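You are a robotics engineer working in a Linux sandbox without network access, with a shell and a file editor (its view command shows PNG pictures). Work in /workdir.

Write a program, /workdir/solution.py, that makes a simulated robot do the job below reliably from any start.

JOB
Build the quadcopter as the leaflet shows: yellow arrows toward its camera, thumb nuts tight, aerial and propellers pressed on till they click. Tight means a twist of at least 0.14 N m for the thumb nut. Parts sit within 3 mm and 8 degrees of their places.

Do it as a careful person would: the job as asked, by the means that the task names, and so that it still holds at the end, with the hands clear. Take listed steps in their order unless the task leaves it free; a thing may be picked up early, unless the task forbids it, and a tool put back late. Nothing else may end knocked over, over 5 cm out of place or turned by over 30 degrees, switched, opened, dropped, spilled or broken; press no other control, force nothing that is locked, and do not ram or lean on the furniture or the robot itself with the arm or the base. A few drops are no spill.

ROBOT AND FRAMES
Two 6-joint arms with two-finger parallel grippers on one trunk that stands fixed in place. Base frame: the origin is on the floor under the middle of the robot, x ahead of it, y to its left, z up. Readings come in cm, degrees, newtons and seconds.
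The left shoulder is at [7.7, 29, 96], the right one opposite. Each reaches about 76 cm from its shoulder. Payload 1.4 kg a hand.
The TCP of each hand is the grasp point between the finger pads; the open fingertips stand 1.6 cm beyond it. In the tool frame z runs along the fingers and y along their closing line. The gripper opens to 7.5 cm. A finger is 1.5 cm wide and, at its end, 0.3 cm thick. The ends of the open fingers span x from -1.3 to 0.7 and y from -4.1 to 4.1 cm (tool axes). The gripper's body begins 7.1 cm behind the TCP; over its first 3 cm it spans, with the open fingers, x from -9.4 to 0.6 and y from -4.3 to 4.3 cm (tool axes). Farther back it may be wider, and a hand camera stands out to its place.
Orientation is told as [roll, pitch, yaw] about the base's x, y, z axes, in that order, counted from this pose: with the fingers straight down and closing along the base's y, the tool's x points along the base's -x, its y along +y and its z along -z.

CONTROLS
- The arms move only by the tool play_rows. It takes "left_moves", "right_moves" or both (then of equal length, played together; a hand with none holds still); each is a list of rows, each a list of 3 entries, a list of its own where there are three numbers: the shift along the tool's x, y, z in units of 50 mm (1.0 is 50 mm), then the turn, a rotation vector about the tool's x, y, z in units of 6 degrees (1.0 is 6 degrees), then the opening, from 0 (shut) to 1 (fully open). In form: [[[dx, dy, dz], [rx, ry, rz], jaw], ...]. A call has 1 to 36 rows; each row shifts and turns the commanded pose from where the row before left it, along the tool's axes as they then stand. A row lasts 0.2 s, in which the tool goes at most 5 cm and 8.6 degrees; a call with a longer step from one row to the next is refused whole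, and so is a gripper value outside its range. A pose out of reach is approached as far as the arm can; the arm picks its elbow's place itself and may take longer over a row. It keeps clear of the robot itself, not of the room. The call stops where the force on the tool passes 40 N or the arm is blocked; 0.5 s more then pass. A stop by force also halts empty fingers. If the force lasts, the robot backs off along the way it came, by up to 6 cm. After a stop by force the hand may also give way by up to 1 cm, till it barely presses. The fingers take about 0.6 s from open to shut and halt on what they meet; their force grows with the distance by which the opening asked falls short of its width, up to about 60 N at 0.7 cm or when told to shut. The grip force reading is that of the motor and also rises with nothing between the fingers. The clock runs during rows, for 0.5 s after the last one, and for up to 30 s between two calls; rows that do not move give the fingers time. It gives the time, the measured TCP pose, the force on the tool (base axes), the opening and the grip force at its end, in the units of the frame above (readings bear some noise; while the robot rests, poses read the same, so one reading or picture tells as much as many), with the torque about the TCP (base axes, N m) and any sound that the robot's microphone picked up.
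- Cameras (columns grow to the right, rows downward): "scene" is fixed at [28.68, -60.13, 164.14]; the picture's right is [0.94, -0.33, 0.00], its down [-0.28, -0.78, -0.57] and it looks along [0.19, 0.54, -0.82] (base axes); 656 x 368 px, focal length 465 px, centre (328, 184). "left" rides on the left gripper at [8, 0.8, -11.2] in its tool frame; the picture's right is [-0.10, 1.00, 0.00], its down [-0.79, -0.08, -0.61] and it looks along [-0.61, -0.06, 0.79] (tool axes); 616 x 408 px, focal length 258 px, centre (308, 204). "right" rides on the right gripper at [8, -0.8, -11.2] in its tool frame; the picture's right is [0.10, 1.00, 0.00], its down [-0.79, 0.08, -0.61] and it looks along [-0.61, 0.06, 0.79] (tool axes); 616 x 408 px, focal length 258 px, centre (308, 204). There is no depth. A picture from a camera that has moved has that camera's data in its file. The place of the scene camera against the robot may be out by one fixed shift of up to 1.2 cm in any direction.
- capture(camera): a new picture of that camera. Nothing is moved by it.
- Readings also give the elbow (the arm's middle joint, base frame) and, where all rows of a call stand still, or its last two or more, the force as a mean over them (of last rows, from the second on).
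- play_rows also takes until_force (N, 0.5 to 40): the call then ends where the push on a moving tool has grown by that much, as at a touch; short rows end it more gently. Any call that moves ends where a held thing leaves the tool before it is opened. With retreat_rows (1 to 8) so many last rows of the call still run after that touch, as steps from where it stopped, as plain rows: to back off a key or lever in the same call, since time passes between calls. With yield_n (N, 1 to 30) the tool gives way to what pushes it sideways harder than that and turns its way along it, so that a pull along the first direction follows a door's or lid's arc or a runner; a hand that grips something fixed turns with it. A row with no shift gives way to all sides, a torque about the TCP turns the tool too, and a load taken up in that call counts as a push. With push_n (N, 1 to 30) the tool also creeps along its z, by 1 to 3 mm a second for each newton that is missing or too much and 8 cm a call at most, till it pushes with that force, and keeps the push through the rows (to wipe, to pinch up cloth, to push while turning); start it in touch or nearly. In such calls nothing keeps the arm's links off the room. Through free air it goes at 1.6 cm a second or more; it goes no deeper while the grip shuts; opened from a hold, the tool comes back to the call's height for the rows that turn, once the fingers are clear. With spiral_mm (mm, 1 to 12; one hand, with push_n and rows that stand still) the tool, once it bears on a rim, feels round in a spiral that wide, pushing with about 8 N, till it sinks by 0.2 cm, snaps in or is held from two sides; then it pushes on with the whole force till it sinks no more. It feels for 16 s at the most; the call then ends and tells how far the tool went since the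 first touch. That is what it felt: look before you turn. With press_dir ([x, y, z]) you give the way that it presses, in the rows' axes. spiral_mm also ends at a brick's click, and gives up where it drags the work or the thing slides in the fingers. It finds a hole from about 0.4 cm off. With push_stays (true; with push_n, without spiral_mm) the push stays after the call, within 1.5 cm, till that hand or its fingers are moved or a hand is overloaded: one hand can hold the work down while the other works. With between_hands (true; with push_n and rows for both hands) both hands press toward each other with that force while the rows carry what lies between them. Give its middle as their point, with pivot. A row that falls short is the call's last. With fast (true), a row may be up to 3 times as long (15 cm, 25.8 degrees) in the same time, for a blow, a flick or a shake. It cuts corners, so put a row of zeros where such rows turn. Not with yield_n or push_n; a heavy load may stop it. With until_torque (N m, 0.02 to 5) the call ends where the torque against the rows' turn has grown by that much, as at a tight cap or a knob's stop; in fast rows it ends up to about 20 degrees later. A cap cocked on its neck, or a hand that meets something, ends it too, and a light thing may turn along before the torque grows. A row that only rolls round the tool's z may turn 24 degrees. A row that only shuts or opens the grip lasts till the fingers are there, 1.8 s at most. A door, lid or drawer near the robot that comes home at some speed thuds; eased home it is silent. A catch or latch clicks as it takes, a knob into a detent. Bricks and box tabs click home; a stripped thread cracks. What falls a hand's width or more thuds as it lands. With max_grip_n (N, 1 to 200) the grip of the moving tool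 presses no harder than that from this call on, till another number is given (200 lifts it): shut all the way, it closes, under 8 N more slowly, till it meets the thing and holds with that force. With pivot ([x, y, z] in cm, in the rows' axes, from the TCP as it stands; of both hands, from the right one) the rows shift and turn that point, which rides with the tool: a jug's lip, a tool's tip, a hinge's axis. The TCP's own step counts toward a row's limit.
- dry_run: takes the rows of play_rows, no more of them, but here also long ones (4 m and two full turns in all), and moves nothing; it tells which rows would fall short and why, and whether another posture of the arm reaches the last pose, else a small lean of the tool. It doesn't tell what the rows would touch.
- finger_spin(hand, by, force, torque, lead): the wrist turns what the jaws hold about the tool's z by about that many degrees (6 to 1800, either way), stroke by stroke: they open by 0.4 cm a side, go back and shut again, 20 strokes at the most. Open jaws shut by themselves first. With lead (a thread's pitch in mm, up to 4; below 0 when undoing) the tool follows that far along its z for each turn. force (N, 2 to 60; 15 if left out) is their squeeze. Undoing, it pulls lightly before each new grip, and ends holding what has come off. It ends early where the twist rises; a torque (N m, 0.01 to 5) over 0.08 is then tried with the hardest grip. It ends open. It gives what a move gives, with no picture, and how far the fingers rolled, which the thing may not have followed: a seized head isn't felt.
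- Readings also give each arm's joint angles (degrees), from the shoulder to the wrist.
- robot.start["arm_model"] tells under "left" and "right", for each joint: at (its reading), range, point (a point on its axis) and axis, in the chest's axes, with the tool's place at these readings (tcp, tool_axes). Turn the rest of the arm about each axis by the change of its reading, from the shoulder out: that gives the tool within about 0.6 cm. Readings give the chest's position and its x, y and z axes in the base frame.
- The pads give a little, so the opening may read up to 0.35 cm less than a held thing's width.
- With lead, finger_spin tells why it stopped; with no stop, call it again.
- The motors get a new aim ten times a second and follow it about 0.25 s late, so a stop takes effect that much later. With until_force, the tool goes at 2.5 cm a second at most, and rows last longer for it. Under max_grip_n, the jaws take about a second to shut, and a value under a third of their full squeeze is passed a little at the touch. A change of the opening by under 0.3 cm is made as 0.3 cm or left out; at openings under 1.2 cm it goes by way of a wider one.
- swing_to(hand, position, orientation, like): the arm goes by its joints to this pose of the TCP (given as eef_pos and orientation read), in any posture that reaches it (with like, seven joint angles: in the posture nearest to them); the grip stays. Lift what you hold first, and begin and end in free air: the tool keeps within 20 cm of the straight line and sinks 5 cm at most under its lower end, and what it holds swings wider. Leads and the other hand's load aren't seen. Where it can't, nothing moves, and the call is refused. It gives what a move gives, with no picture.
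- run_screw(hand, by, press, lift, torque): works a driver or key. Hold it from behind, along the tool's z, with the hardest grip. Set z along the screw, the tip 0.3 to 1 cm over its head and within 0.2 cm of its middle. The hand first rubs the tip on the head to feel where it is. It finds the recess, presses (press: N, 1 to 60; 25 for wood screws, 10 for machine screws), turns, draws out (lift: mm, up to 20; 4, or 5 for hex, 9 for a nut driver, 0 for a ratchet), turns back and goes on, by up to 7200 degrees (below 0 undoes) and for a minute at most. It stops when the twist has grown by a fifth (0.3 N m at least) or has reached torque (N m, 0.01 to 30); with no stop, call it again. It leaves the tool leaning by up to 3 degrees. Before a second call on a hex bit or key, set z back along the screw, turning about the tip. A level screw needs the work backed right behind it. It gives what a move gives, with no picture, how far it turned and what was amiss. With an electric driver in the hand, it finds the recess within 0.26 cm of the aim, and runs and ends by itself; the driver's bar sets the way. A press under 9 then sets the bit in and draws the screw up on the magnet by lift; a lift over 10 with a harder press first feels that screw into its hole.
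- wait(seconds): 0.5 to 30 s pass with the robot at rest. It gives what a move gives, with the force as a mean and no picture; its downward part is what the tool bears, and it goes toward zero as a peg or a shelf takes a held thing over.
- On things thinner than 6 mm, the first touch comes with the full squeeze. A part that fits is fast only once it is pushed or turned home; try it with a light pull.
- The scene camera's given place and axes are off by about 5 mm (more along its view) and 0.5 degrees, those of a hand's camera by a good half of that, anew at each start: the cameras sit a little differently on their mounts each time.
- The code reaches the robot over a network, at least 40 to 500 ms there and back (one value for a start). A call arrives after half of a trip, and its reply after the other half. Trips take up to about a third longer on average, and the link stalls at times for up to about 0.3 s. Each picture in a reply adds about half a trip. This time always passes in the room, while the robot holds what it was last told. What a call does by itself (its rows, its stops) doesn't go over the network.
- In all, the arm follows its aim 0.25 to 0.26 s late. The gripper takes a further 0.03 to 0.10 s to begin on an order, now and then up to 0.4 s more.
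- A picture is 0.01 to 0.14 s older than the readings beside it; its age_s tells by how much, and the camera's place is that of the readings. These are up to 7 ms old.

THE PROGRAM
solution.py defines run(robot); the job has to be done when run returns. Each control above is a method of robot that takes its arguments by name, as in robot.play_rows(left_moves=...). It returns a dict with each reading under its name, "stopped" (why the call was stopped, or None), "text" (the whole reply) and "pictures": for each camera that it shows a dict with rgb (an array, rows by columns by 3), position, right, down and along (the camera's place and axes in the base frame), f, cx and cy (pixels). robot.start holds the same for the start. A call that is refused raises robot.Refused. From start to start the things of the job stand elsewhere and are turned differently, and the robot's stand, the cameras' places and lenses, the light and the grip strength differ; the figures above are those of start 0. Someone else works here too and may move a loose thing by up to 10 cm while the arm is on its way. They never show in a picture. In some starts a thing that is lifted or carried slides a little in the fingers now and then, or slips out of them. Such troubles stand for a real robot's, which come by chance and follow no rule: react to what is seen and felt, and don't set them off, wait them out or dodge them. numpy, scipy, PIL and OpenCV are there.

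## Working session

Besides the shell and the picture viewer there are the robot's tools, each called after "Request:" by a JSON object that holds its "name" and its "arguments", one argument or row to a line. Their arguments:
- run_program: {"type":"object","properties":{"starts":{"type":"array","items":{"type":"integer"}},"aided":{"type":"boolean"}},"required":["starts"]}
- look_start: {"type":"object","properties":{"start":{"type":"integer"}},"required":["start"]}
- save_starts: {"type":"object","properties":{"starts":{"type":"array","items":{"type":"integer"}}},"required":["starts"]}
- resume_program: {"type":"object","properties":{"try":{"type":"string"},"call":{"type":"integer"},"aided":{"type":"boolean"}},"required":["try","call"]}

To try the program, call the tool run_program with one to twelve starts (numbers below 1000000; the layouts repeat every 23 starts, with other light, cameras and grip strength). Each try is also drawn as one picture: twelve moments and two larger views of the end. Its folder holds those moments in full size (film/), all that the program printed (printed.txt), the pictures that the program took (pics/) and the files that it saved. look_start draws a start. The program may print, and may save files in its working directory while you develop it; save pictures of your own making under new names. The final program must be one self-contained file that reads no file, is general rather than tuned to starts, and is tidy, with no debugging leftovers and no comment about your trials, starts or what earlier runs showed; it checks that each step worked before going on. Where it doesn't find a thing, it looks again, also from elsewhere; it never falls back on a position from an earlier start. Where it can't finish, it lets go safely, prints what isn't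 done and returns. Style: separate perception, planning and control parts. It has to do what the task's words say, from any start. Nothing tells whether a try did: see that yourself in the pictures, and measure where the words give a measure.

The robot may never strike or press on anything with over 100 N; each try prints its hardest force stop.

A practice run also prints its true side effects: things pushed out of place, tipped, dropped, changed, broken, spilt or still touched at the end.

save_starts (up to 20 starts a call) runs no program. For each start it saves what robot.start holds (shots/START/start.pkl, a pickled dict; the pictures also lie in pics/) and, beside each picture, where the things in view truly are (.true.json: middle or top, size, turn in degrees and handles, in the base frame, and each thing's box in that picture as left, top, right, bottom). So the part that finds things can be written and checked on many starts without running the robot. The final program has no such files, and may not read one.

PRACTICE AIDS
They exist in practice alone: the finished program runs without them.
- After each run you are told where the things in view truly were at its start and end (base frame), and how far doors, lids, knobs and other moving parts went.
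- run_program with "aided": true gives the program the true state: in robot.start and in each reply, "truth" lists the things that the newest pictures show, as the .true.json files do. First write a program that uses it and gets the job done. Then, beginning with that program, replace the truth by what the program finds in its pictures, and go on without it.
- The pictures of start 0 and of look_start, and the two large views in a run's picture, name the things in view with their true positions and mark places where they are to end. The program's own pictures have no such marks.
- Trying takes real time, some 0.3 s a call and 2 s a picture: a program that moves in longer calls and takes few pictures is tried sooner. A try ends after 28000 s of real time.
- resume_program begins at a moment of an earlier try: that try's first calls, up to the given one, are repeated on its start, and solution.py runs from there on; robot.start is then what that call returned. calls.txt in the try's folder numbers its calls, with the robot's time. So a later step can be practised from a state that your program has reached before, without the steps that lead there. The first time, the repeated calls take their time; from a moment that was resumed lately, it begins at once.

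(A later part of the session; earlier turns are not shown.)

```bash
cd /workdir && cat src/30_kinematics.py && cat dev/trace.py && cat dev/x_nut.py
```

```text
# ====================================================================================== kinematics

SIDES = ("left", "right")
FINGERS_DOWN = np.diag([-1.0, 1.0, -1.0])
MOVING_JOINTS = [0, 1, 3, 4, 5, 6]
FULL_OPENING = 7.5


def read_pose(reply, side):
    spin = Rotation.from_euler("xyz", reply[side + "_orientation"], degrees=True).as_matrix()
    return pose(spin @ FINGERS_DOWN, reply[side + "_eef_pos"])


def read_joints(reply, side):
    return rad(reply[side + "_joint angles"])[MOVING_JOINTS]


def lens_pose(picture):
    axes = np.array([picture["right"], picture["down"], picture["along"]]).T
    return pose(Rotation.from_matrix(axes).as_matrix(), picture["position"])


class Chain:
    """One arm's joints, and the calibration that leads from its readings to where it truly is.

    The calibration holds six joint offsets, the give of four joints under the hand's weight, and the
    steps from the stated to the true place of the camera on the hand and of the arm in the room.
    """
    STRETCHED = rad([0, 90, 0, 0, 90, 0])
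    INWARD = rad(58)  # Swung farther inward, the arm would meet the trunk.
    STIFFNESS = np.array([8000, 8000, 8000, 1000, 1000, 1000])  # N cm for each radian
    USUAL = np.r_[np.zeros(6), rad([0.008, 0.0, 0.035, 0.04]), np.zeros(12)]
    SPREAD = np.r_[rad([1, 1.5, 1.5, 2.5, 2, 2]), rad([0.01, 0.01, 0.03, 0.04]),
                   [0.25] * 3, rad([0.3] * 3), [0.8] * 3, rad([1.0] * 3)]

    def __init__(self, start, side):
        model = start["arm_model"][side]
        chest = pose(np.array(start["chest axes"]).T, start["chest position"])
        self.side, self.sign = side, 1 if side == "left" else -1
        self.rest = rad(model["at"])[MOVING_JOINTS]
        self.limits = rad(model["range"])[MOVING_JOINTS]
        self.limits[0, 1] = self.INWARD
        self.points = apply(chest, np.array(model["point"])[MOVING_JOINTS])
        self.axes = unit(np.array(model["axis"])[MOVING_JOINTS] @ chest[:3, :3].T)
        self.tool = chest @ pose(Rotation.from_matrix(np.array(model["tool_axes"]).T).as_matrix(), model["tcp"])
        self.mount = inverse(read_pose(start, side)) @ lens_pose(start["pictures"][side])
        self.calibration = self.USUAL.copy()
        tool, points, _ = self.forward(self.STRETCHED)
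        self.foot = np.r_[points[0, :2], points[1, 2]]
        upper, fore = points[2] - points[1], points[3] - points[2]
        wrist = np.array([points[4, 0], points[5, 1], points[5, 2]])
        self.lengths = points[1, 0] - points[0, 0], norm(upper), norm(fore), wrist[0] - points[3, 0]
        self.crook = math.atan2(fore[2], fore[0])
        self.wrist = apply(inverse(tool), wrist)

    def forward(self, joints):
        """The tool's pose, and a point on and the direction of each joint's axis."""
        t, points, axes = np.eye(4), [], []
        for i in range(6):
            t = t @ turn(self.axes[i], joints[..., i] - self.rest[i], self.points[i])
            points.append(apply(t, self.points[i]))
            axes.append(t[..., :3, :3] @ self.axes[i])
        return t @ self.tool, np.stack(points, -2), np.stack(axes, -2)

    def solve(self, tool):
        """The joint angles that forward takes to these poses, and how much longer the arm could stretch there."""
        step, upper, fore, hand = self.lengths
        x, y, z = np.moveaxis(apply(tool, self.wrist) - self.foot, -1, 0)
        out = np.hypot(x, y)
        across = (x[..., None] * tool[..., 1, :3] - y[..., None] * tool[..., 0, :3]) / out[..., None]
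        pitch = np.arctan2(-tool[..., 2, 2], (x * tool[..., 0, 2] + y * tool[..., 1, 2]) / out)
        out, up = out - step - hand * np.cos(pitch), z + hand * np.sin(pitch)
        span = np.hypot(out, up)
        bend = np.arccos(np.clip((span ** 2 - upper ** 2 - fore ** 2) / (2 * upper * fore), -1, 1))
        shoulder = np.arctan2(out, up) - np.arctan2(fore * np.sin(bend), upper + fore * np.cos(bend))
        elbow = bend + self.crook
        joints = [-self.sign * np.arctan2(y, x), shoulder, elbow, wrap(pitch + np.pi / 2 - shoulder - elbow),
                  np.pi / 2 + self.sign * np.arcsin(np.clip(across[..., 2], -1, 1)),
                  self.sign * np.arctan2(-across[..., 0], across[..., 1])]
        return np.stack(joints, -1), upper + fore - span

    def _loads(self, joints):
        """The lever of the hand's weight about the four joints that give under it."""
        tool, points, axes = self.forward(joints)
        lever = apply(tool, [-3, 0, -9])[..., None, :] - points
        return np.sum(axes * np.cross(lever, -Z), -1)[..., 1:5]

    def slack(self, joints):
        """True joint angles less the read ones."""
        error = np.zeros(np.shape(joints)) + self.calibration[:6]
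        error[..., 1:5] += self.calibration[6:10] * self._loads(joints)
        return error

    def joints_for(self, tool):
        """The joint readings at which the tool truly has these poses."""
        true = self.solve(inverse(self.placement()) @ tool)[0]
        return true - self.slack(true)

    def room(self, tool):
        """How far the tool can move at these poses before the arm meets a limit (below 0: out of reach)."""
        true, spare = self.solve(inverse(self.placement()) @ tool)
        joints = true - self.calibration[:6]
        to_limit = np.minimum(joints - self.limits[:, 0], self.limits[:, 1] - joints).min(-1) - rad(1)
        to_straight = joints[..., 2] - self.crook - rad(12)
        return np.minimum(np.minimum(spare - 0.25, 10 * to_straight), 20 * to_limit)

    def within_limits(self, joints, margin, least_bend):
        joints = np.clip(joints, self.limits[:, 0] + margin, self.limits[:, 1] - margin)
        joints[..., 2] = np.maximum(joints[..., 2], self.crook + least_bend)
        return joints

    def reachable(self, tools):
        """These poses, with those out of reach replaced by what the joints' limits allow."""
        nearest = self.true_tool(self.within_limits(self.joints_for(tools), rad(1), rad(12)))
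        return np.where(self.room(tools)[:, None, None] < 0, nearest, tools)

    def command_for(self, tool):
        """The poses that the arm reads when its tool truly has these."""
        joints = self.joints_for(tool)
        return self.forward(joints)[0] @ inverse(self.true_tool(joints)) @ tool

    def lead(self, joints, point, aslant=False):
        """How far the joints' commands must lead for a point in the tool's axes to press down with 1 N.

        Aslant, it also presses sideways, as far as that spares the soft joints.
        """
        tool, points, axes = self.forward(joints)
        levers = tool[..., :3, 3] + (tool[..., :3, :3] @ np.asarray(point)[..., None])[..., 0]
        rates = np.cross(axes, levers[..., None, :] - points) / self.STIFFNESS[:, None]
        level, down = rates[..., :2], -rates[..., 2:]
        across = np.swapaxes(level, -1, -2)
        return (down - aslant * level @ np.linalg.solve(across @ level + 1.3e-4 * np.eye(2), across @ down))[..., 0]

    def true_tool(self, joints):
        return self.placement() @ self.forward(joints + self.slack(joints))[0]

    def corrected(self, read, joints):
        """The true pose of the tool when it reads so."""
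        return self.true_tool(joints) @ inverse(self.forward(joints)[0]) @ read

    def true_mount(self):
        return self.mount @ nudge(self.calibration[10:16])

    def placement(self):
        return shift(*self.foot) @ nudge(self.calibration[16:]) @ shift(*-self.foot)

    def sensitivity(self, joints):
        """The motion of the tool in the base frame for each value of the calibration."""
        _, points, axes = self.forward(joints + self.slack(joints))
        motion = adjoint(self.placement()) @ np.hstack([np.cross(points, axes), axes]).T
        whole = adjoint(self.placement() @ shift(*self.foot))
        return np.hstack([motion, motion[:, 1:5] * self._loads(joints), np.zeros((6, 6)), whole])


class Stance:
    """One arm at rest: its readings, and where its tool and its lens truly are.

    The fix is the small step in the tool's axes that pictures have shown beyond the calibration.
    """

    def __init__(self, chain, read, joints, width, fix=np.eye(4)):
        self.chain, self.side, self.read, self.joints, self.width, self.fix = chain, chain.side, read, joints, width, fix
        self.refresh()

    def refresh(self):
        self.tool = self.chain.corrected(self.read, self.joints) @ self.fix
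        self.lens = self.tool @ self.chain.true_mount()

    def tool_rates(self):
        return self.chain.sensitivity(self.joints)

    def lens_rates(self):
        rates = self.tool_rates()
        rates[:, 10:16] = adjoint(self.lens)
        return rates


# ---- development only
import time as _time, re, types
np.set_printoptions(linewidth=200, suppress=True, precision=2)
_B = [None]
def _t(): return "%6.1f #%d" % (getattr(_B[0].rig, "reply", {}).get("clock", 0), len(_B[0].rig.robot.log) - 1)
def _f(T): return '(%.1f,%.1f,%.1f) L%.0f b%.0f' % (*T[:3, 3], np.degrees(np.arctan2(-T[2, 0], -T[2, 2])), np.degrees(heading(np.cross(T[:3, 1], Z))))
def _e(a, b): return np.array2string(twist_between(a, b) * [10, 10, 10, 57.3, 57.3, 57.3], precision=1)
LOG = []
def say(*a): LOG.append(re.sub(r'(?<=\S) +', ' ', _t() + ' ' + ' '.join(map(str, a))))
def _wrap(cls, name, after=None, before=None):
    inner = getattr(cls, name)
    def call(self, *a, **k):
        state = before(self, *a, **k) if before else None
        r = inner(self, *a, **k)
        if after: after(self, r, state, *a, **k)
        return r
    setattr(cls, name, call)
_wrap(Handler, "take", lambda s, r, st, h, m: say("  taken", r, "w %.2f/%.2f" % (h.stance.width, m.width), _e(inverse(m.grip), h.held.pose) if h.held else ""),
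      lambda s, h, m: say("MOVE", m.taking.part.kind.name, m.side, _f(m.taking.pose @ m.grip), "->", _f(m.leaving.pose @ m.grip), m.leaving.slot.name if m.leaving.slot else "spot", "cost %.1f" % m.cost))
_wrap(Rig, "press", lambda s, r, st, h, P, f, *a, **k: say("      press", len(P), "%.0f" % np.max(f), "part", _e(P[-1], h.part_pose), "F", h.force, (r or "")[:60]))
_wrap(Scene, "refit", lambda s, r, st, p, v, sp: (sp != 0.3 or r < 0.25) and say("    refit", p.kind.name, "%.2f" % r, _e(st, p.pose)), lambda s, p, v, sp: p.pose)
_wrap(Scene, "find_in_hand", lambda s, r, st, p, v: r and say("  IN HAND", _e(st, p.pose), "%.2f" % agreement(p, v, s.bodies)), lambda s, p, v: p.pose)
_wrap(Scene, "measure", lambda s, r, st, b, v, *re: say("    measure", np.array(r), *[_e(a, p.pose) for a, p in zip(st, b)], "fix", *[_e(np.eye(4), x.stance.fix) for x in v[:2]]), lambda s, b, v, *re: [p.pose for p in b])
_wrap(Rig, "glide", lambda s, r, st, h, t, *a, **k: say("      glide", st, "miss", _e(t, h.tool), "F", h.force, (r or "")[:60]), lambda s, h, t, *a, **k: _e(h.tool, t))
def _told(s, reply, moving):
    s.reply = reply
    for l in reply["text"].splitlines():
        if l.split(":")[0].replace("left", "").replace("right", "").strip() not in ("clock", "_eef_pos", "_orientation", "_ft_force", "_moment", "_width", "_gripper_force", "_joint angles", "_elbow", "_mean force", "chest position", "chest axes", "joints allow a turn about the tool's z of", "truth") and "stops so far" not in l: say("  !!", l[:200])
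_wrap(Rig, "_take", None, _told)
_wrap(Handler, "travel", lambda s, r, st, h, g, *a: say("    travel" if r else "  !! travel", h.side, r, _e(g, h.tool), "other", _f(s.rig.other(h).tool)) if s.scene else None)
_wrap(Handler, "adapted", lambda s, r, st, h, l, g: r is not l and say("  ADAPTED", _e(inverse(g), h.held.pose), r and (r.slot.name if r.slot else "spot"), r and _f(r.pose @ inverse(h.held.pose))))
_wrap(Handler, "set_aside", None, lambda s, h: say("  SET ASIDE"))
_wrap(Handler, "lose", None, lambda s, p: say("  LOST", p.kind.name, p.middle))
_wrap(Fitter, "engage", lambda s, r, st, h, l: say("  engaged", r))
_wrap(Fitter, "holds_fast", lambda s, r, st, h: say("  fast", r))
_wrap(Fitter, "lower", lambda s, r, st, h, l: say("  lowered", r, _e(l.pose, h.part_pose)))
_NUT = [None]
def _stroked(s, r, st, h, route, *a, **k):
    if "until_torque" in k: say("     stroke %.2f w %.2f z %.2f" % (h.twist, h.stance.width, _NUT[0].pose[2, 3]), st, _e(route[-1], h.tool), (r or "")[:20])
_wrap(Rig, "trace", _stroked, lambda s, h, route, *a, **k: "start %.2f" % h.twist)
_wrap(Hand, "take", lambda s, r, st, reply: setattr(s, "force", np.array(reply[s.side + "_ft_force"])))
_wrap(Fitter, "turn_down", None, lambda s, h, t, o, n, z: (_NUT.__setitem__(0, n), say("  TURN", h.side, len(t), _f(t[0]), _f(t[-1]), "height %.2f" % z)))
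_wrap(Fitter, "tighten", lambda s, r, st, slot: say("TIGHT", slot.name, slot.fast, _e(slot.goal, slot.part.pose) if slot.part else ""))
_wrap(Fitter, "confirm", lambda s, r, st, slots, v: [say("  IN PLACE" if x.part else "NOT IN PLACE", x.name, _e(x.goal, p.pose), "%.2f" % a) for x, (p, a) in zip(slots, st)], lambda s, slots, v: [(x.part, agreement(x.part, v, s.scene.bodies)) for x in slots])
_wrap(Builder, "inspect", lambda s, r, st, step: say("INSPECTED", s.checked, r))
_wrap(Builder, "adopt", lambda s, r, st, step: [say("ADOPTED", x.name) for x, p in zip(step, st) if x.part is not p], lambda s, step: [x.part for x in step])
_wrap(Rig, "regain", None, lambda s, h: say("  !! REGAIN", h.side, _e(h.command, h.stance.read)))
_wrap(Handler, "search", None, lambda s, *a: say("  SEARCH", *a))
_wrap(Planner, "next_move", lambda s, r, st, steps: r is None and say("NO MOVE"))
_wrap(Fitter, "leave", lambda s, r, st, h, l: l.slot.part and say("FITTED", l.slot.name, l.slot.fast))
_loose = lambda s, *a: list(s.loose)
def _searched(s, r, st, v, *a): say("  SEARCHED", *a, "gone", [p.kind.name for p in st if p not in s.loose], "found", [(p.kind.name, p.middle, round(p.pose[2, 2], 2), round(agreement(p, views_of(p, v, s.bodies, 6), s.bodies), 2)) for p in s.loose if p not in st], "missing", [(k.name, s.missing(k)) for k in LOOSE_KINDS if s.missing(k)])
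_wrap(Scene, "search", _searched, _loose); _wrap(Scene, "search_near", _searched, _loose)
def truth(b, name):
    out = []
    for n, kw, d in b.rig.robot.log[-3:]:
        out += [t for t in d.get("truth", []) if name in t["name"] and t["centre"][2] > 78.5 and t not in out]
    return out
def start_number(robot):
    key = np.r_[robot.start["left_eef_pos"], robot.start["right_eef_pos"], robot.start["pictures"]["scene"]["position"]]
    return int(np.argmin(norm(np.array(START_KEYS) - key, axis=1)))
def traced(robot, body):
    robot = robot if isinstance(robot, Recorder) else Recorder(robot)
    b = _B[0] = Builder(robot)
    try:
        body(b)
    except Exception:
        LOG.append(traceback.format_exc()); print(LOG[-1][-200:])
    finally:
        robot.dump(); pickle.dump(POINTS, open("points.pkl", "wb")); pickle.dump(SNAPS, open("snaps.pkl", "wb")); open("trace.txt", "w").write("\n".join(LOG) + "\n")
SNAPS = {}
_SHAPES = {id(k.shape): k.name for k in LOOSE_KINDS + [BASE]} | {id(MAT_SHAPE): "mat"} | {id(s): k for k, (s, _) in enumerate(HOLDERS)}
def _mark(s, r, st, *hands):
    for k, v in enumerate(r): v.call = len(s.robot.log) - len(r) + k
_wrap(Rig, "look", _mark)
def _snap(s, r, st, *a):
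    for v in s.views:
        if hasattr(v, "call"):
            SNAPS[v.call] = dict(side=v.side, mat=v.mat_colour, stances={k: (x.tool, x.lens, x.width) for k, x in v.stances.items()}, free=[s.bodies.index(b) for b in s.unknowns.beliefs if b in s.bodies],
                                 bodies=[(_SHAPES[id(b.shape)], b.pose, b.carrier) for b in s.bodies])
_wrap(Fit, "run", _snap)
POINTS = {}
def checkpoint(b):
    sc, log = b.scene, b.rig.robot.log
    pack = lambda B: [(x.kind.name, x.pose, x.carrier) for x in B]
    POINTS[len(log) - 1] = dict(start=log[0][2], reply={k: v for k, v in b.rig.reply.items() if k != "pictures"}, mat=sc.mat.pose, holders=[x.pose for x in sc.holders],
        built=pack(sc.built), loose=pack(sc.loose), carried=pack(sc.carried), colours=sc.mat_colours,
        hands=[(h.chain.calibration.copy(), h.command, h.sag.copy(), h.opening, h.stance.fix, h.grip) for h in b.rig.hands],
        held=[h.held_width for h in b.rig.hands], fast=[(s.fast, s.tightenings) for step in b.steps for s in step], checked=b.checked,
        slots=[sc.built.index(s.part) if s.part else None for step in b.steps for s in step])
def restore(b, P):
    kinds = {k.name: k for k in LOOSE_KINDS + [BASE]}
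    unpack = lambda B: [Body(kinds[n].shape, p, c, kinds[n]) for n, p, c in B]
    sc = b.scene = Scene.__new__(Scene)
    sc.mat, sc.holders = Body(MAT_SHAPE, P["mat"]), [Body(s, p) for (s, _), p in zip(HOLDERS, P["holders"])]
    sc.built, sc.loose, sc.carried, sc.mat_colours = unpack(P["built"]), unpack(P["loose"]), unpack(P["carried"]), P["colours"]
    sc.bare, sc.chains = grid(np.arange(-16, 17.0), np.arange(-41, 42.0), [0]).reshape(-1, 3), [h.chain for h in b.rig.hands]
    b.rig.reply = P["reply"]
    for h, v in zip(b.rig.hands, P["hands"]):
        h.chain.calibration, h.command, h.sag, h.opening, h.stance.fix, h.grip = v
        h.take(P["reply"]); h.held = next((x for x in sc.carried if x.carrier == h.side), None)
    b.planner, b.steps = Planner(sc), leaflet_steps(sc.built[0])
    for s, k in zip([s for step in b.steps for s in step], P["slots"]): s.part = None if k is None else sc.built[k]
    for s, k in zip([s for step in b.steps for s in step], P.get("fast", [])): s.fast, s.tightenings = k
    for h, w in zip(b.rig.hands, P.get("held", [])): h.held_width = w
    b.checked = P.get("checked", sum(all(s.part for s in step) for step in b.steps))
def resumed(robot, body):
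    import base64
    P = pickle.loads(base64.b64decode(POINT))
    robot = Recorder(robot); robot.start = P["start"]; robot.log[0] = ("start", {}, P["start"])
    traced(robot, lambda b: (restore(b, P), body(b)))
class _Late(Exception): pass
LIMIT = [4200]
def _late(s, *a, **k):
    if getattr(s, "reply", {}).get("clock", 0) > LIMIT[0]: raise _Late()
_wrap(Rig, "play", None, _late)
_wrap(Builder, "guarded", lambda s, r, st, a: checkpoint(s))
def whole(b):
    if b.steps or b.begin():
        say("BEGUN", [(k.name, b.scene.missing(k)) for k in LOOSE_KINDS if b.scene.missing(k)]); checkpoint(b)
        b.build()
    say("END", b.undone()); print("undone:", b.undone())
def until(b, slots):
    for _ in range(5):
        b.guarded(b.empty_hands)
        if slots[0].part: return
        b.guarded(lambda: b.carry_out(b.planner.next_move([slots])))
SPY = [0, None, None]
def _spy(s, r, st, h, route, *a, **k):
    if "until_torque" not in k: return
    SPY[0] += 1
    if SPY[0] < 3 or r or h.twist > 0.12 or SPY[0] > 200:
        s.robot.capture(camera=h.side)
        say("TRUTH", k, [(x["yaw"], x["foot_top_z"][0]) for x in truth(_B[0], "nut") if norm(x["centre"] - _NUT[0].middle) < 3][-1:], s.reply["left_moment"], (r or "")[:150])
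_wrap(Rig, "trace", _spy)
_wrap(Rig, "regrip", lambda s, r, st, h, t, o: SPY.__setitem__(1, (h, t, o)))
def harder(b):
    h, t, o = SPY[1]; SPY[0] = 200
    b.rig.glide(h, moved(t[-1], 1.2 * Z)); b.rig.settle(h, moved(t[-1], 1.2 * Z), 0.12, 0.3, 2); b.rig.settle(h, t[-1], 0.15, 0.2, 3)
    for q in (0.1, 0.15, 0.2, 0.2, 0.25, 0.3, 0.3, 0.4, 0.5, 0.7):
        b.rig.regrip(h, t, o); b.rig.trace(h, t[1:], until_torque=q)
    b.rig.trace(h, [h.tool], o); b.rig.glide(h, moved(h.tool, 3 * Z)); b.rig.regain(h); b.rig.regain(b.rig.other(h))
def run(robot):
    def body(b):
        for f in (lambda: until(b, b.steps[4][2:3]), lambda: b.tighten(b.steps[4][2]), lambda: harder(b), lambda: until(b, b.steps[6][2:3]), lambda: until(b, b.steps[6][3:4])):
            try: f()
            except Exception:
                LOG.append(traceback.format_exc())
                if any(h.held for h in b.rig.hands): break
    resumed(robot, body)
```

```bash
cd /workdir && grep -c "stroke" runs/018_*/trace.txt; for r in 24 25 31; do echo == $r; grep -B7 "TIGHT.*True" runs/018_$r/trace.txt | grep "stroke\|TIGHT" | cut -c1-130 | head -12; done
```

```text
runs/018_start23/trace.txt:0
runs/018_start24/trace.txt:104
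runs/018_start25/trace.txt:140
runs/018_start26/trace.txt:188
runs/018_start28/trace.txt:176
runs/018_start29/trace.txt:130
runs/018_start30/trace.txt:0
runs/018_start31/trace.txt:167
runs/018_start32/trace.txt:142
runs/018_start34/trace.txt:126
== 24
== 25
== 31grep: runs/018_24/trace.txt: No such file or directory
grep: runs/018_25/trace.txt: No such file or directory
grep: runs/018_31/trace.txt: No such file or directory
```

```bash
cd /workdir && sed -n 1,110p src/45_fit.py
```

```text
# ======================================================================= perception: fitting shapes

class Body:
    """A shape in the scene. Its pose is in the base frame, or in the tool's if a hand carries it."""

    def __init__(self, shape, at, carrier=None, kind=None):
        self.shape, self.pose, self.carrier, self.kind, self.failures = shape, at, carrier, kind, 0

    @property
    def middle(self):
        return apply(self.pose, self.shape.middle)

    def belief(self, shift_spread, turn_spread, mean=None):
        """That the body is about at this pose, or where it is: at its middle, or at the TCP if it is carried.

        The spreads are in cm and degrees, for all or for each of the axes in which the pose is given.
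        """
        mean = self.pose if mean is None else mean
        rates = adjoint(mean if self.carrier else moved(mean, -apply(mean, self.shape.middle)))
        information = np.diag(np.r_[np.ones(3) * shift_spread, np.ones(3) * rad(turn_spread)] ** -2.0)
        return mean, rates.T @ information @ rates

    @property
    def members(self):
        return [self]

    def seen_at(self, view):
        return view.stances[self.carrier].tool @ self.pose if self.carrier else self.pose


class Group(Body):
    """Bodies that move as one. Its pose is that of the first."""

    def __init__(self, bodies):
        self.bodies, self.shape, self.carrier = list(bodies), bodies[0].shape, None

    @property
    def members(self):
        return self.bodies

    @property
    def pose(self):
        return self.bodies[0].pose

    @pose.setter
    def pose(self, at):
        step = at @ inverse(self.pose)
        for body in self.bodies:
            body.pose = step @ body.pose


def hand_bodies(stance):
    fingers = [Body(shape, shift(y=side * stance.width / 2), stance.side) for shape, side in zip(FINGERS, (1, -1))]
    return fingers + [Body(PALM, np.eye(4), stance.side)]


class Stage:
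    """The bodies that one view may show, the hands among them, for casting its rays."""

    def __init__(self, view, bodies):
        self.view = view
        self.bodies = list(bodies) + [body for stance in view.stances.values() for body in hand_bodies(stance)]
        self.poses = np.array([body.seen_at(view) for body in self.bodies])
        towards = np.array([apply(at, body.shape.middle) for at, body in zip(self.poses, self.bodies)]) - view.eye
        self.distances, self.bearings = norm(towards, axis=1), unit(towards)
        self.radii = np.array([body.shape.radius for body in self.bodies])
        share = self.radii / self.distances
        self.cones = np.where(share < 1, np.sqrt(np.maximum(1 - share ** 2, 0)), -1)

    def cast(self, pixels, farthest=np.inf, without=None):
        """For the rays through pixels: the range, the body's number, the material and the normal met."""
        rays, count = self.view.rays(pixels), len(pixels)
        ranges, met = np.full(count, np.inf), np.full(count, -1)
        materials, normals = np.zeros(count, int), np.tile(Z, (count, 1))
        within = (rays @ self.bearings.T >= self.cones) & (self.distances - self.radii < farthest)
        for k in np.flatnonzero(within.any(0)):
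            if self.bodies[k] is without:
                continue
            rows, shape, at = np.flatnonzero(within[:, k]), self.bodies[k].shape, self.poses[k]
            found, faces = shape.cast(apply(inverse(at), self.view.eye), rays[rows] @ at[:3, :3])
            nearer = found < ranges[rows]
            rows, faces = rows[nearer], faces[nearer]
            ranges[rows], met[rows] = found[nearer], k
            materials[rows], normals[rows] = shape.materials[faces], shape.normals[faces] @ at[:3, :3].T
        return ranges, met, materials, normals


class Outline:
    """Points on the edges of a body that a view shows, and where across them the picture has an edge."""
    STEP = 0.5

    def __init__(self, stage, body, reach):
        view, shape = stage.view, body.shape
        number = stage.bodies.index(body)
        at = stage.poses[number]
        self.view, self.body = view, body
        self.offsets = np.arange(-reach, reach + 0.01, self.STEP)
        facing = (shape.normals @ apply(inverse(at), view.eye) > shape.levels)[shape.edge_faces]
        rows = np.flatnonzero((facing[:, 0] != facing[:, 1]) | (facing[:, 0] & shape.edge_creases))
        pixels, depths = view.project(apply(at, shape.edge_points[rows]))
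        rows = rows[view.covers(pixels, 3) & (depths > 3)]
        self.rows = rows[:0]
        if len(rows) < 4:
            return
        points = apply(at, shape.edge_points[rows])
        along = (view.pixel_rates(points) @ (shape.edge_tangents[rows] @ at[:3, :3].T)[..., None])[..., 0]
        covered = np.cumsum(np.minimum(norm(along, axis=1) * shape.edge_lengths[rows], 2.5))
        spacing = max(2.5, covered[-1] / 400)
```

```bash
cd /workdir && for r in 24 25 31; do echo == $r; grep -B6 "TIGHT" runs/018_start$r/trace.txt | grep "stroke\|TIGHT" | cut -c1-130 | head -14; done
```

```text
== 24
1541.1 #956 stroke 0.12 w 1.92 z 80.57 start 0.03 [ 0.5 0.2 -0.7 -0.3 0.8 1.4] stopped in row 7 (ri
1547.3 #959 stroke 0.14 w 1.92 z 80.57 start -0.01 [ 1.4 -0.3 0.7 -0.6 0.5 0.1] 
1553.0 #962 stroke 0.12 w 1.92 z 80.57 start 0.04 [ 1. 0.8 -0.6 -0.7 0.6 0.4] 
1556.1 #966 TIGHT rear right thumb nut True [ 0.4 -0.8 -0. 0.5 0.3 15.2]
1602.1 #997 TIGHT rear left thumb nut False [-0.9 -1.5 4.8 3.6 1.7 99.2]
1610.8 #1001 TIGHT rear left thumb nut False [-0.9 -1.5 4.8 3.6 1.7 99.2]
1619.9 #1005 TIGHT rear left thumb nut False [-0.9 -1.5 4.8 3.6 1.7 99.2]
1628.8 #1009 TIGHT rear left thumb nut False [-0.9 -1.5 4.8 3.6 1.7 99.2]
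1932.6 #1130 stroke -0.15 w 1.92 z 80.57 start 0.00 [ 8.7 -5.2 3. 0.2 -0.4 79.5] stopped in row 3 (ri
1936.8 #1133 stroke -0.04 w 1.92 z 80.57 start -0.06 [ 7.9 -4.4 0.2 0. -1. 73.6] stopped in row 3 (ri
1939.8 #1137 TIGHT front left thumb nut True [ -0.6 -1. 0. 0.8 -0.7 173.9]
1996.0 #1174 stroke 0.09 w 1.98 z 81.04 start -0.06 [13.6 -5.1 17.5 -1.7 -3.8 -0. ] 
2002.5 #1181 TIGHT front right thumb nut False [ -0.6 -1.1 4. 1.6 0.8 -140.3]
2259.0 #1267 stroke 0.07 w 1.98 z 80.57 start -0.06 [ 9.9 -4.9 16.7 -1.6 -2.2 0.9] 
== 25
 759.5 #565 TIGHT rear left thumb nut False [-0.5 -1.4 5.2 0.6 2.4 99.2]
 767.8 #569 TIGHT rear left thumb nut False [-0.5 -1.4 5.2 0.6 2.4 99.2]
 839.5 #611 stroke 0.04 w 1.87 z 81.00 start 0.07 [ 6.6 -6.8 15.4 -2.1 -2. -0. ] 
 845.4 #618 TIGHT rear left thumb nut False [ 0.4 -0.2 4.1 0.9 0.5 99.3]
 947.5 #676 stroke 0.13 w 1.96 z 80.85 start 0.04 [ 5.5 -2.1 6.1 -0.7 -1.6 0.2] 
 954.4 #683 TIGHT rear left thumb nut False [ 0.5 0. 2.8 0.4 0.2 99.4]
1341.5 #911 stroke -0.08 w 1.91 z 80.58 start 0.04 [ 2.2 -1.5 -1. 0.6 -0.7 16.4] stopped in row 4 (ri
1345.6 #914 stroke -0.11 w 1.91 z 80.58 start 0.00 [ 2.9 -3.7 -0.8 0.1 0.3 27.7] stopped in row 3 (ri
1348.2 #918 TIGHT rear right thumb nut True [ -0.1 0.6 -0.5 -0.9 0. -125.4]
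1630.1 #1038 stroke 0.01 w 1.91 z 80.58 start 0.00 [-11.5 -6.9 3.7 -0.6 -0.2 92.3] stopped in row 3 (le
1633.6 #1041 stroke -0.30 w 1.91 z 80.58 start -0.12 [-11.9 -6.7 1.6 -0.3 0. 88.6] stopped in row 3 (le
1636.2 #1045 TIGHT front right thumb nut True [ -0.8 -0.2 -0. 1. 0.2 130.9]
1777.5 #1144 stroke 0.15 w 1.96 z 81.35 start -0.01 [ 1.1 -1.2 1.8 -1.7 -0.5 0.9] 
1785.1 #1150 TIGHT front left thumb nut False [ -0.9 0.2 4.7 0.8 0.6 159.3]
== 31
1070.9 #568 stroke 0.08 w 1.92 z 80.99 start -0.04 [ 2.2 0.3 0.6 0.1 -0.5 0.7] 
1078.3 #571 stroke 0.09 w 1.96 z 80.98 start -0.04 [ 3.3 0.4 3.5 0.1 -0.8 0.9] 
1085.5 #574 stroke 0.08 w 1.92 z 80.97 start 0.02 [ 0.3 -0.3 -0.6 0.4 -0.6 0.2] 
1093.6 #580 TIGHT rear right thumb nut False [ -0.3 0.7 4.3 0.1 0.8 -20.2]
1130.1 #596 stroke 0.07 w 1.96 z 80.96 start -0.02 [ 1.3 -0.1 -0.5 0.1 -0.5 0.8] 
1137.9 #599 stroke 0.08 w 1.92 z 80.95 start -0.07 [ 2.2 0.8 2.1 0.1 -1.1 0.3] 
1145.6 #602 stroke 0.09 w 1.92 z 80.94 start -0.02 [ 1. 0.2 -1. 0.5 -0.9 0.2] 
1153.5 #608 TIGHT rear right thumb nut False [ -0.4 0.7 3.6 -0.6 0.7 -20.2]
1179.5 #619 stroke 0.18 w 1.92 z 80.93 start 0.01 [-0.7 0.3 -3.8 -0.1 0. 1. ] 
1186.4 #622 stroke 0.07 w 1.96 z 80.92 start 0.02 [ 0.6 1.5 -3.2 0.4 -0.5 0.5] 
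1195.0 #628 TIGHT rear right thumb nut False [ -0.6 0.8 3.4 -0. 0.8 -20.2]
1381.4 #706 stroke 0.06 w 1.92 z 80.64 start -0.01 [ 1.2 0.2 0.2 0.2 -0.6 0.2] 
1388.6 #709 stroke 0.08 w 1.92 z 80.63 start -0.02 [ 1.4 -1.2 1.8 -0.2 -0.4 0.1] 
1395.7 #712 stroke 0.17 w 1.92 z 80.62 start 0.01 [ 0.9 -0.4 -0. 0.5 -1. 0.1] 
```

```bash
cd /workdir && grep "stroke\|TURN\|TIGHT" runs/018_start24/trace.txt | awk '$1<1557' | tail -22 | cut -c1-150; echo; grep -h "stopped in row" runs/018_start24/trace.txt | grep -v stroke | head -3 | cut -c1-250;  echo; grep "stroke\|TURN\|TIGHT" runs/018_start25/trace.txt | awk '$1<1349' | tail -12 | cut -c1-150
```

```text
1417.2 #902 stroke 0.05 w 1.98 z 80.77 start -0.06 [-0.9 -0.8 -1.3 -0.5 0.6 0.9] stopped in row 7 (ri
1423.7 #905 stroke 0.09 w 1.98 z 80.75 start -0.02 [ 1.6 0.1 1.7 0.1 -0.3 0.2] 
1430.5 #908 stroke 0.10 w 1.92 z 80.74 start -0.01 [ 0.5 -0. 0.3 -0.1 0.2 0.3] 
1437.8 #911 stroke 0.09 w 1.92 z 80.73 start 0.00 [ 0.4 0.5 -1. -0.3 0.2 0.4] 
1444.0 #914 stroke 0.11 w 1.92 z 80.72 start 0.00 [ 1.2 -0. 0.3 -0.2 0.1 0.3] 
1450.4 #917 stroke 0.07 w 1.92 z 80.71 start -0.04 [ 0.1 0.8 1. -0.5 0.5 0.5] 
1457.8 #920 stroke 0.13 w 1.95 z 80.70 start 0.02 [ 0.4 0.3 -1.4 -0.1 0.2 1.6] stopped in row 7 (ri
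1464.3 #923 stroke 0.10 w 1.95 z 80.68 start 0.02 [-0.5 -0.2 1.6 -0.2 -0. 0.1] 
1472.0 #926 stroke 0.07 w 1.98 z 80.67 start -0.06 [-0.2 -0.2 -1.4 -0.1 -0.4 3.3] stopped in row 7 (ri
1479.1 #929 stroke 0.20 w 1.95 z 80.66 start -0.03 [ 0.3 0.5 -0.2 -0.4 -0.1 0.7] 
1485.8 #932 stroke 0.07 w 1.92 z 80.65 start -0.02 [ 0.8 -0.1 1.4 -0.1 0.4 0.5] 
1492.2 #935 stroke 0.08 w 1.92 z 80.64 start 0.05 [ 0.5 0.2 0.4 -0.6 0.8 0.5] 
1498.5 #938 stroke 0.13 w 1.92 z 80.63 start -0.05 [-0.6 0.6 0. -0.7 0.8 0.4] 
1505.2 #941 stroke 0.16 w 1.92 z 80.61 start -0.04 [-0.2 0.9 0.7 -0.3 0.4 0.1] 
1512.4 #944 stroke 0.11 w 1.92 z 80.60 start -0.02 [ 1. 0.4 -1.3 -0.2 0.2 1.1] stopped in row 7 (ri
1519.5 #947 stroke 0.08 w 1.98 z 80.59 start -0.02 [ 1.9 -1.1 -0.3 0.2 -0.6 0.4] 
1526.2 #950 stroke 0.04 w 1.95 z 80.58 start -0.01 [ 0.3 -0.3 -0.3 -0.4 0.4 1.2] stopped in row 7 (ri
1533.6 #953 stroke 0.06 w 1.92 z 80.57 start -0.01 [-0.3 0.1 -0.6 -0.3 0. 2.7] stopped in row 7 (ri
1541.1 #956 stroke 0.12 w 1.92 z 80.57 start 0.03 [ 0.5 0.2 -0.7 -0.3 0.8 1.4] stopped in row 7 (ri
1547.3 #959 stroke 0.14 w 1.92 z 80.57 start -0.01 [ 1.4 -0.3 0.7 -0.6 0.5 0.1] 
1553.0 #962 stroke 0.12 w 1.92 z 80.57 start 0.04 [ 1. 0.8 -0.6 -0.7 0.6 0.4] 
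1556.1 #966 TIGHT rear right thumb nut True [ 0.4 -0.8 -0. 0.5 0.3 15.2]

1417.2 #902 !! stopped in row 7 (right hand): the torque grew by the amount asked; the commanded pose is now the measured one
1457.8 #920 !! stopped in row 7 (right hand): the torque grew by the amount asked; the commanded pose is now the measured one
1472.0 #926 !! stopped in row 7 (right hand): the torque grew by the amount asked; the commanded pose is now the measured one

1297.0 #884 stroke 0.06 w 1.91 z 80.58 start 0.00 [ 0.8 -0.7 -0.5 0.5 -0.2 0.1] 
1302.8 #887 stroke 0.06 w 1.98 z 80.58 start -0.04 [ 0.8 -1.2 0.5 0.5 -0.8 0.1] 
1308.2 #890 stroke 0.07 w 1.94 z 80.58 start 0.03 [ 1.5 -1.7 0.6 0.6 -0.6 0.1] 
1313.7 #893 stroke 0.09 w 1.94 z 80.58 start -0.04 [-0.3 -1.6 0.6 0.1 -0.3 0.2] 
1319.4 #896 stroke 0.03 w 1.94 z 80.58 start -0.04 [-0.3 -1.9 0.2 0.5 -0.4 0.1] 
1325.8 #899 stroke 0.11 w 1.94 z 80.58 start -0.02 [ 0.6 -1.1 0.5 0.4 -0.5 0.6] 
1330.8 #902 stroke -0.06 w 1.98 z 80.58 start -0.01 [ 2.6 -1.7 -1.1 0.3 -0.7 21.3] stopped in row 3 (ri
1334.3 #905 stroke -0.14 w 1.91 z 80.58 start 0.02 [ 3.5 -2.7 -0.6 0.4 -0.4 32.8] stopped in row 3 (ri
1337.5 #908 stroke -0.15 w 1.91 z 80.58 start 0.00 [ 4.5 -0.6 -0.8 0.4 -0.6 34.1] stopped in row 2 (ri
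1341.5 #911 stroke -0.08 w 1.91 z 80.58 start 0.04 [ 2.2 -1.5 -1. 0.6 -0.7 16.4] stopped in row 4 (ri
1345.6 #914 stroke -0.11 w 1.91 z 80.58 start 0.00 [ 2.9 -3.7 -0.8 0.1 0.3 27.7] stopped in row 3 (ri
1348.2 #918 TIGHT rear right thumb nut True [ -0.1 0.6 -0.5 -0.9 0. -125.4]
```

```bash
cd /workdir && ls runs/018_start24; python3 - <<'E'
import json,glob
for f in glob.glob('/workdir/runs/018_start24/*.json')+glob.glob('/workdir/runs/018_start24/*.txt'):
    print(f)
E
grep -l TRUTH runs/*/trace.txt; grep -h "TRUTH" runs/017*/trace.txt | tail -16 | cut -c1-200
```

```text
calls.txt
film
film.png
log.pkl
pics
points.pkl
printed.txt
snaps.pkl
solution.py
trace.txt
/workdir/runs/018_start24/calls.txt
/workdir/runs/018_start24/trace.txt
/workdir/runs/018_start24/printed.txt
runs/013_start1/trace.txt
runs/014_start1/trace.txt
runs/015_start1/trace.txt
runs/016_start1/trace.txt
```

```bash
cd /workdir && grep -h "TRUTH\|stroke" runs/016_start1/trace.txt | tail -30 | cut -c1-140
```

```text
1262.6 #138 stroke 0.04 w 1.83 z 80.65 start -0.09 [10.3 10.6 -5.1 -0. -1.2 0.1] 
1268.7 #140 stroke 0.10 w 1.83 z 80.64 start -0.11 [10.9 10.8 -5.8 0.2 -1.1 -0.1] 
1275.2 #142 stroke 0.15 w 1.83 z 80.63 start -0.05 [11. 10.2 -4.9 0.5 -1.4 -0.2] 
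1275.2 #143 TRUTH {'until_torque': 0.15} [(50.0, 80.6)] [0.02, 0.01, -0.01] 
1282.4 #145 stroke 0.01 w 1.86 z 80.62 start -0.08 [12.3 11.3 -7.9 0.8 -1.3 5.1] stopped in row 6 (ri
1282.4 #146 TRUTH {'until_torque': 0.15} [(12.0, 80.5)] [-0.02, 0.0, -0.02] stopped in row 6 (right hand): the torque grew by the amount ask
1287.6 #148 stroke -0.03 w 1.88 z 80.61 start -0.08 [ 4.5 1.7 7.5 0.1 -1.9 30.7] stopped in row 3 (ri
1287.6 #149 TRUTH {'until_torque': 0.15} [(-1.0, 80.5)] [0.0, 0.0, -0.03] stopped in row 3 (right hand): the torque grew by the amount asked
1291.8 #151 stroke -0.05 w 1.91 z 80.60 start -0.06 [ 5.9 2.6 8.5 0.2 -1.7 39.9] stopped in row 3 (ri
1291.8 #152 TRUTH {'until_torque': 0.15} [(-2.0, 80.5)] [0.01, -0.04, 0.02] stopped in row 3 (right hand): the torque grew by the amount ask
1307.7 #161 stroke -0.04 w 1.91 z 80.66 start -0.21 [ 4.6 -2.3 -1.2 -0.2 0.2 39.5] stopped in row 3 (ri
1307.7 #162 TRUTH {'until_torque': 0.1} [(2.0, 80.5)] [0.0, -0.02, -0.01] stopped in row 3 (right hand): the torque grew by the amount asked
1312.0 #164 stroke -0.08 w 1.91 z 80.66 start -0.18 [ 3.9 -3.4 -0.2 -0.3 0.3 35.1] stopped in row 3 (ri
1312.0 #165 TRUTH {'until_torque': 0.15} [(-2.0, 80.5)] [0.01, -0.02, 0.01] stopped in row 3 (right hand): the torque grew by the amount ask
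1316.6 #167 stroke -0.05 w 1.91 z 80.66 start -0.07 [ 4.9 1.4 1.8 0.3 -0.8 28.1] stopped in row 3 (ri
1316.6 #168 TRUTH {'until_torque': 0.2} [(-9.0, 80.5)] [-0.04, -0.01, 0.01] stopped in row 3 (right hand): the torque grew by the amount ask
1321.0 #170 stroke -0.13 w 1.97 z 80.66 start -0.05 [ 4.8 -1.9 0.6 -0.3 0. 39.7] stopped in row 3 (ri
1321.0 #171 TRUTH {'until_torque': 0.2} [(-12.0, 80.5)] [0.02, -0.02, -0.02] stopped in row 3 (right hand): the torque grew by the amount as
1325.2 #173 stroke -0.11 w 1.97 z 80.66 start -0.13 [ 4.2 -2.3 -1.3 -0.3 0.1 36.2] stopped in row 3 (ri
1325.2 #174 TRUTH {'until_torque': 0.25} [(-21.0, 80.5)] [-0.04, -0.01, -0.01] stopped in row 3 (right hand): the torque grew by the amount 
1329.3 #176 stroke -0.15 w 1.91 z 80.66 start -0.14 [ 4.7 -0.8 0.9 0.1 -0. 38.7] stopped in row 3 (ri
1329.3 #177 TRUTH {'until_torque': 0.3} [(-30.0, 80.5)] [-0.01, -0.07, 0.0] stopped in row 3 (right hand): the torque grew by the amount ask
1333.6 #179 stroke -0.21 w 1.91 z 80.66 start -0.14 [ 3.9 -2.1 -0.7 -0.3 -0.1 34.8] stopped in row 3 (ri
1333.6 #180 TRUTH {'until_torque': 0.3} [(-34.0, 80.5)] [-0.01, -0.02, -0.02] stopped in row 3 (right hand): the torque grew by the amount a
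1338.0 #182 stroke 0.03 w 1.91 z 80.66 start -0.26 [ 4.1 0.3 1.8 0. -0.8 30.5] stopped in row 3 (ri
1338.0 #183 TRUTH {'until_torque': 0.4} [(-36.0, 80.5)] [0.02, 0.02, -0.02] stopped in row 3 (right hand): the torque grew by the amount ask
1343.4 #185 stroke 0.01 w 1.94 z 80.66 start -0.16 [ 2.3 0. 0.4 -0.2 -0.4 20.3] stopped in row 5 (ri
1343.4 #186 TRUTH {'until_torque': 0.5} [(-45.0, 80.5)] [-0.03, 0.0, -0.02] stopped in row 5 (right hand): the torque grew by the amount ask
1349.8 #188 stroke 0.25 w 1.97 z 80.66 start -0.07 [ 1.1 0.6 0.6 -0.4 -0.3 1.1] 
1349.8 #189 TRUTH {'until_torque': 0.7} [(-49.0, 80.5)] [-0.01, -0.05, 0.0] 
```

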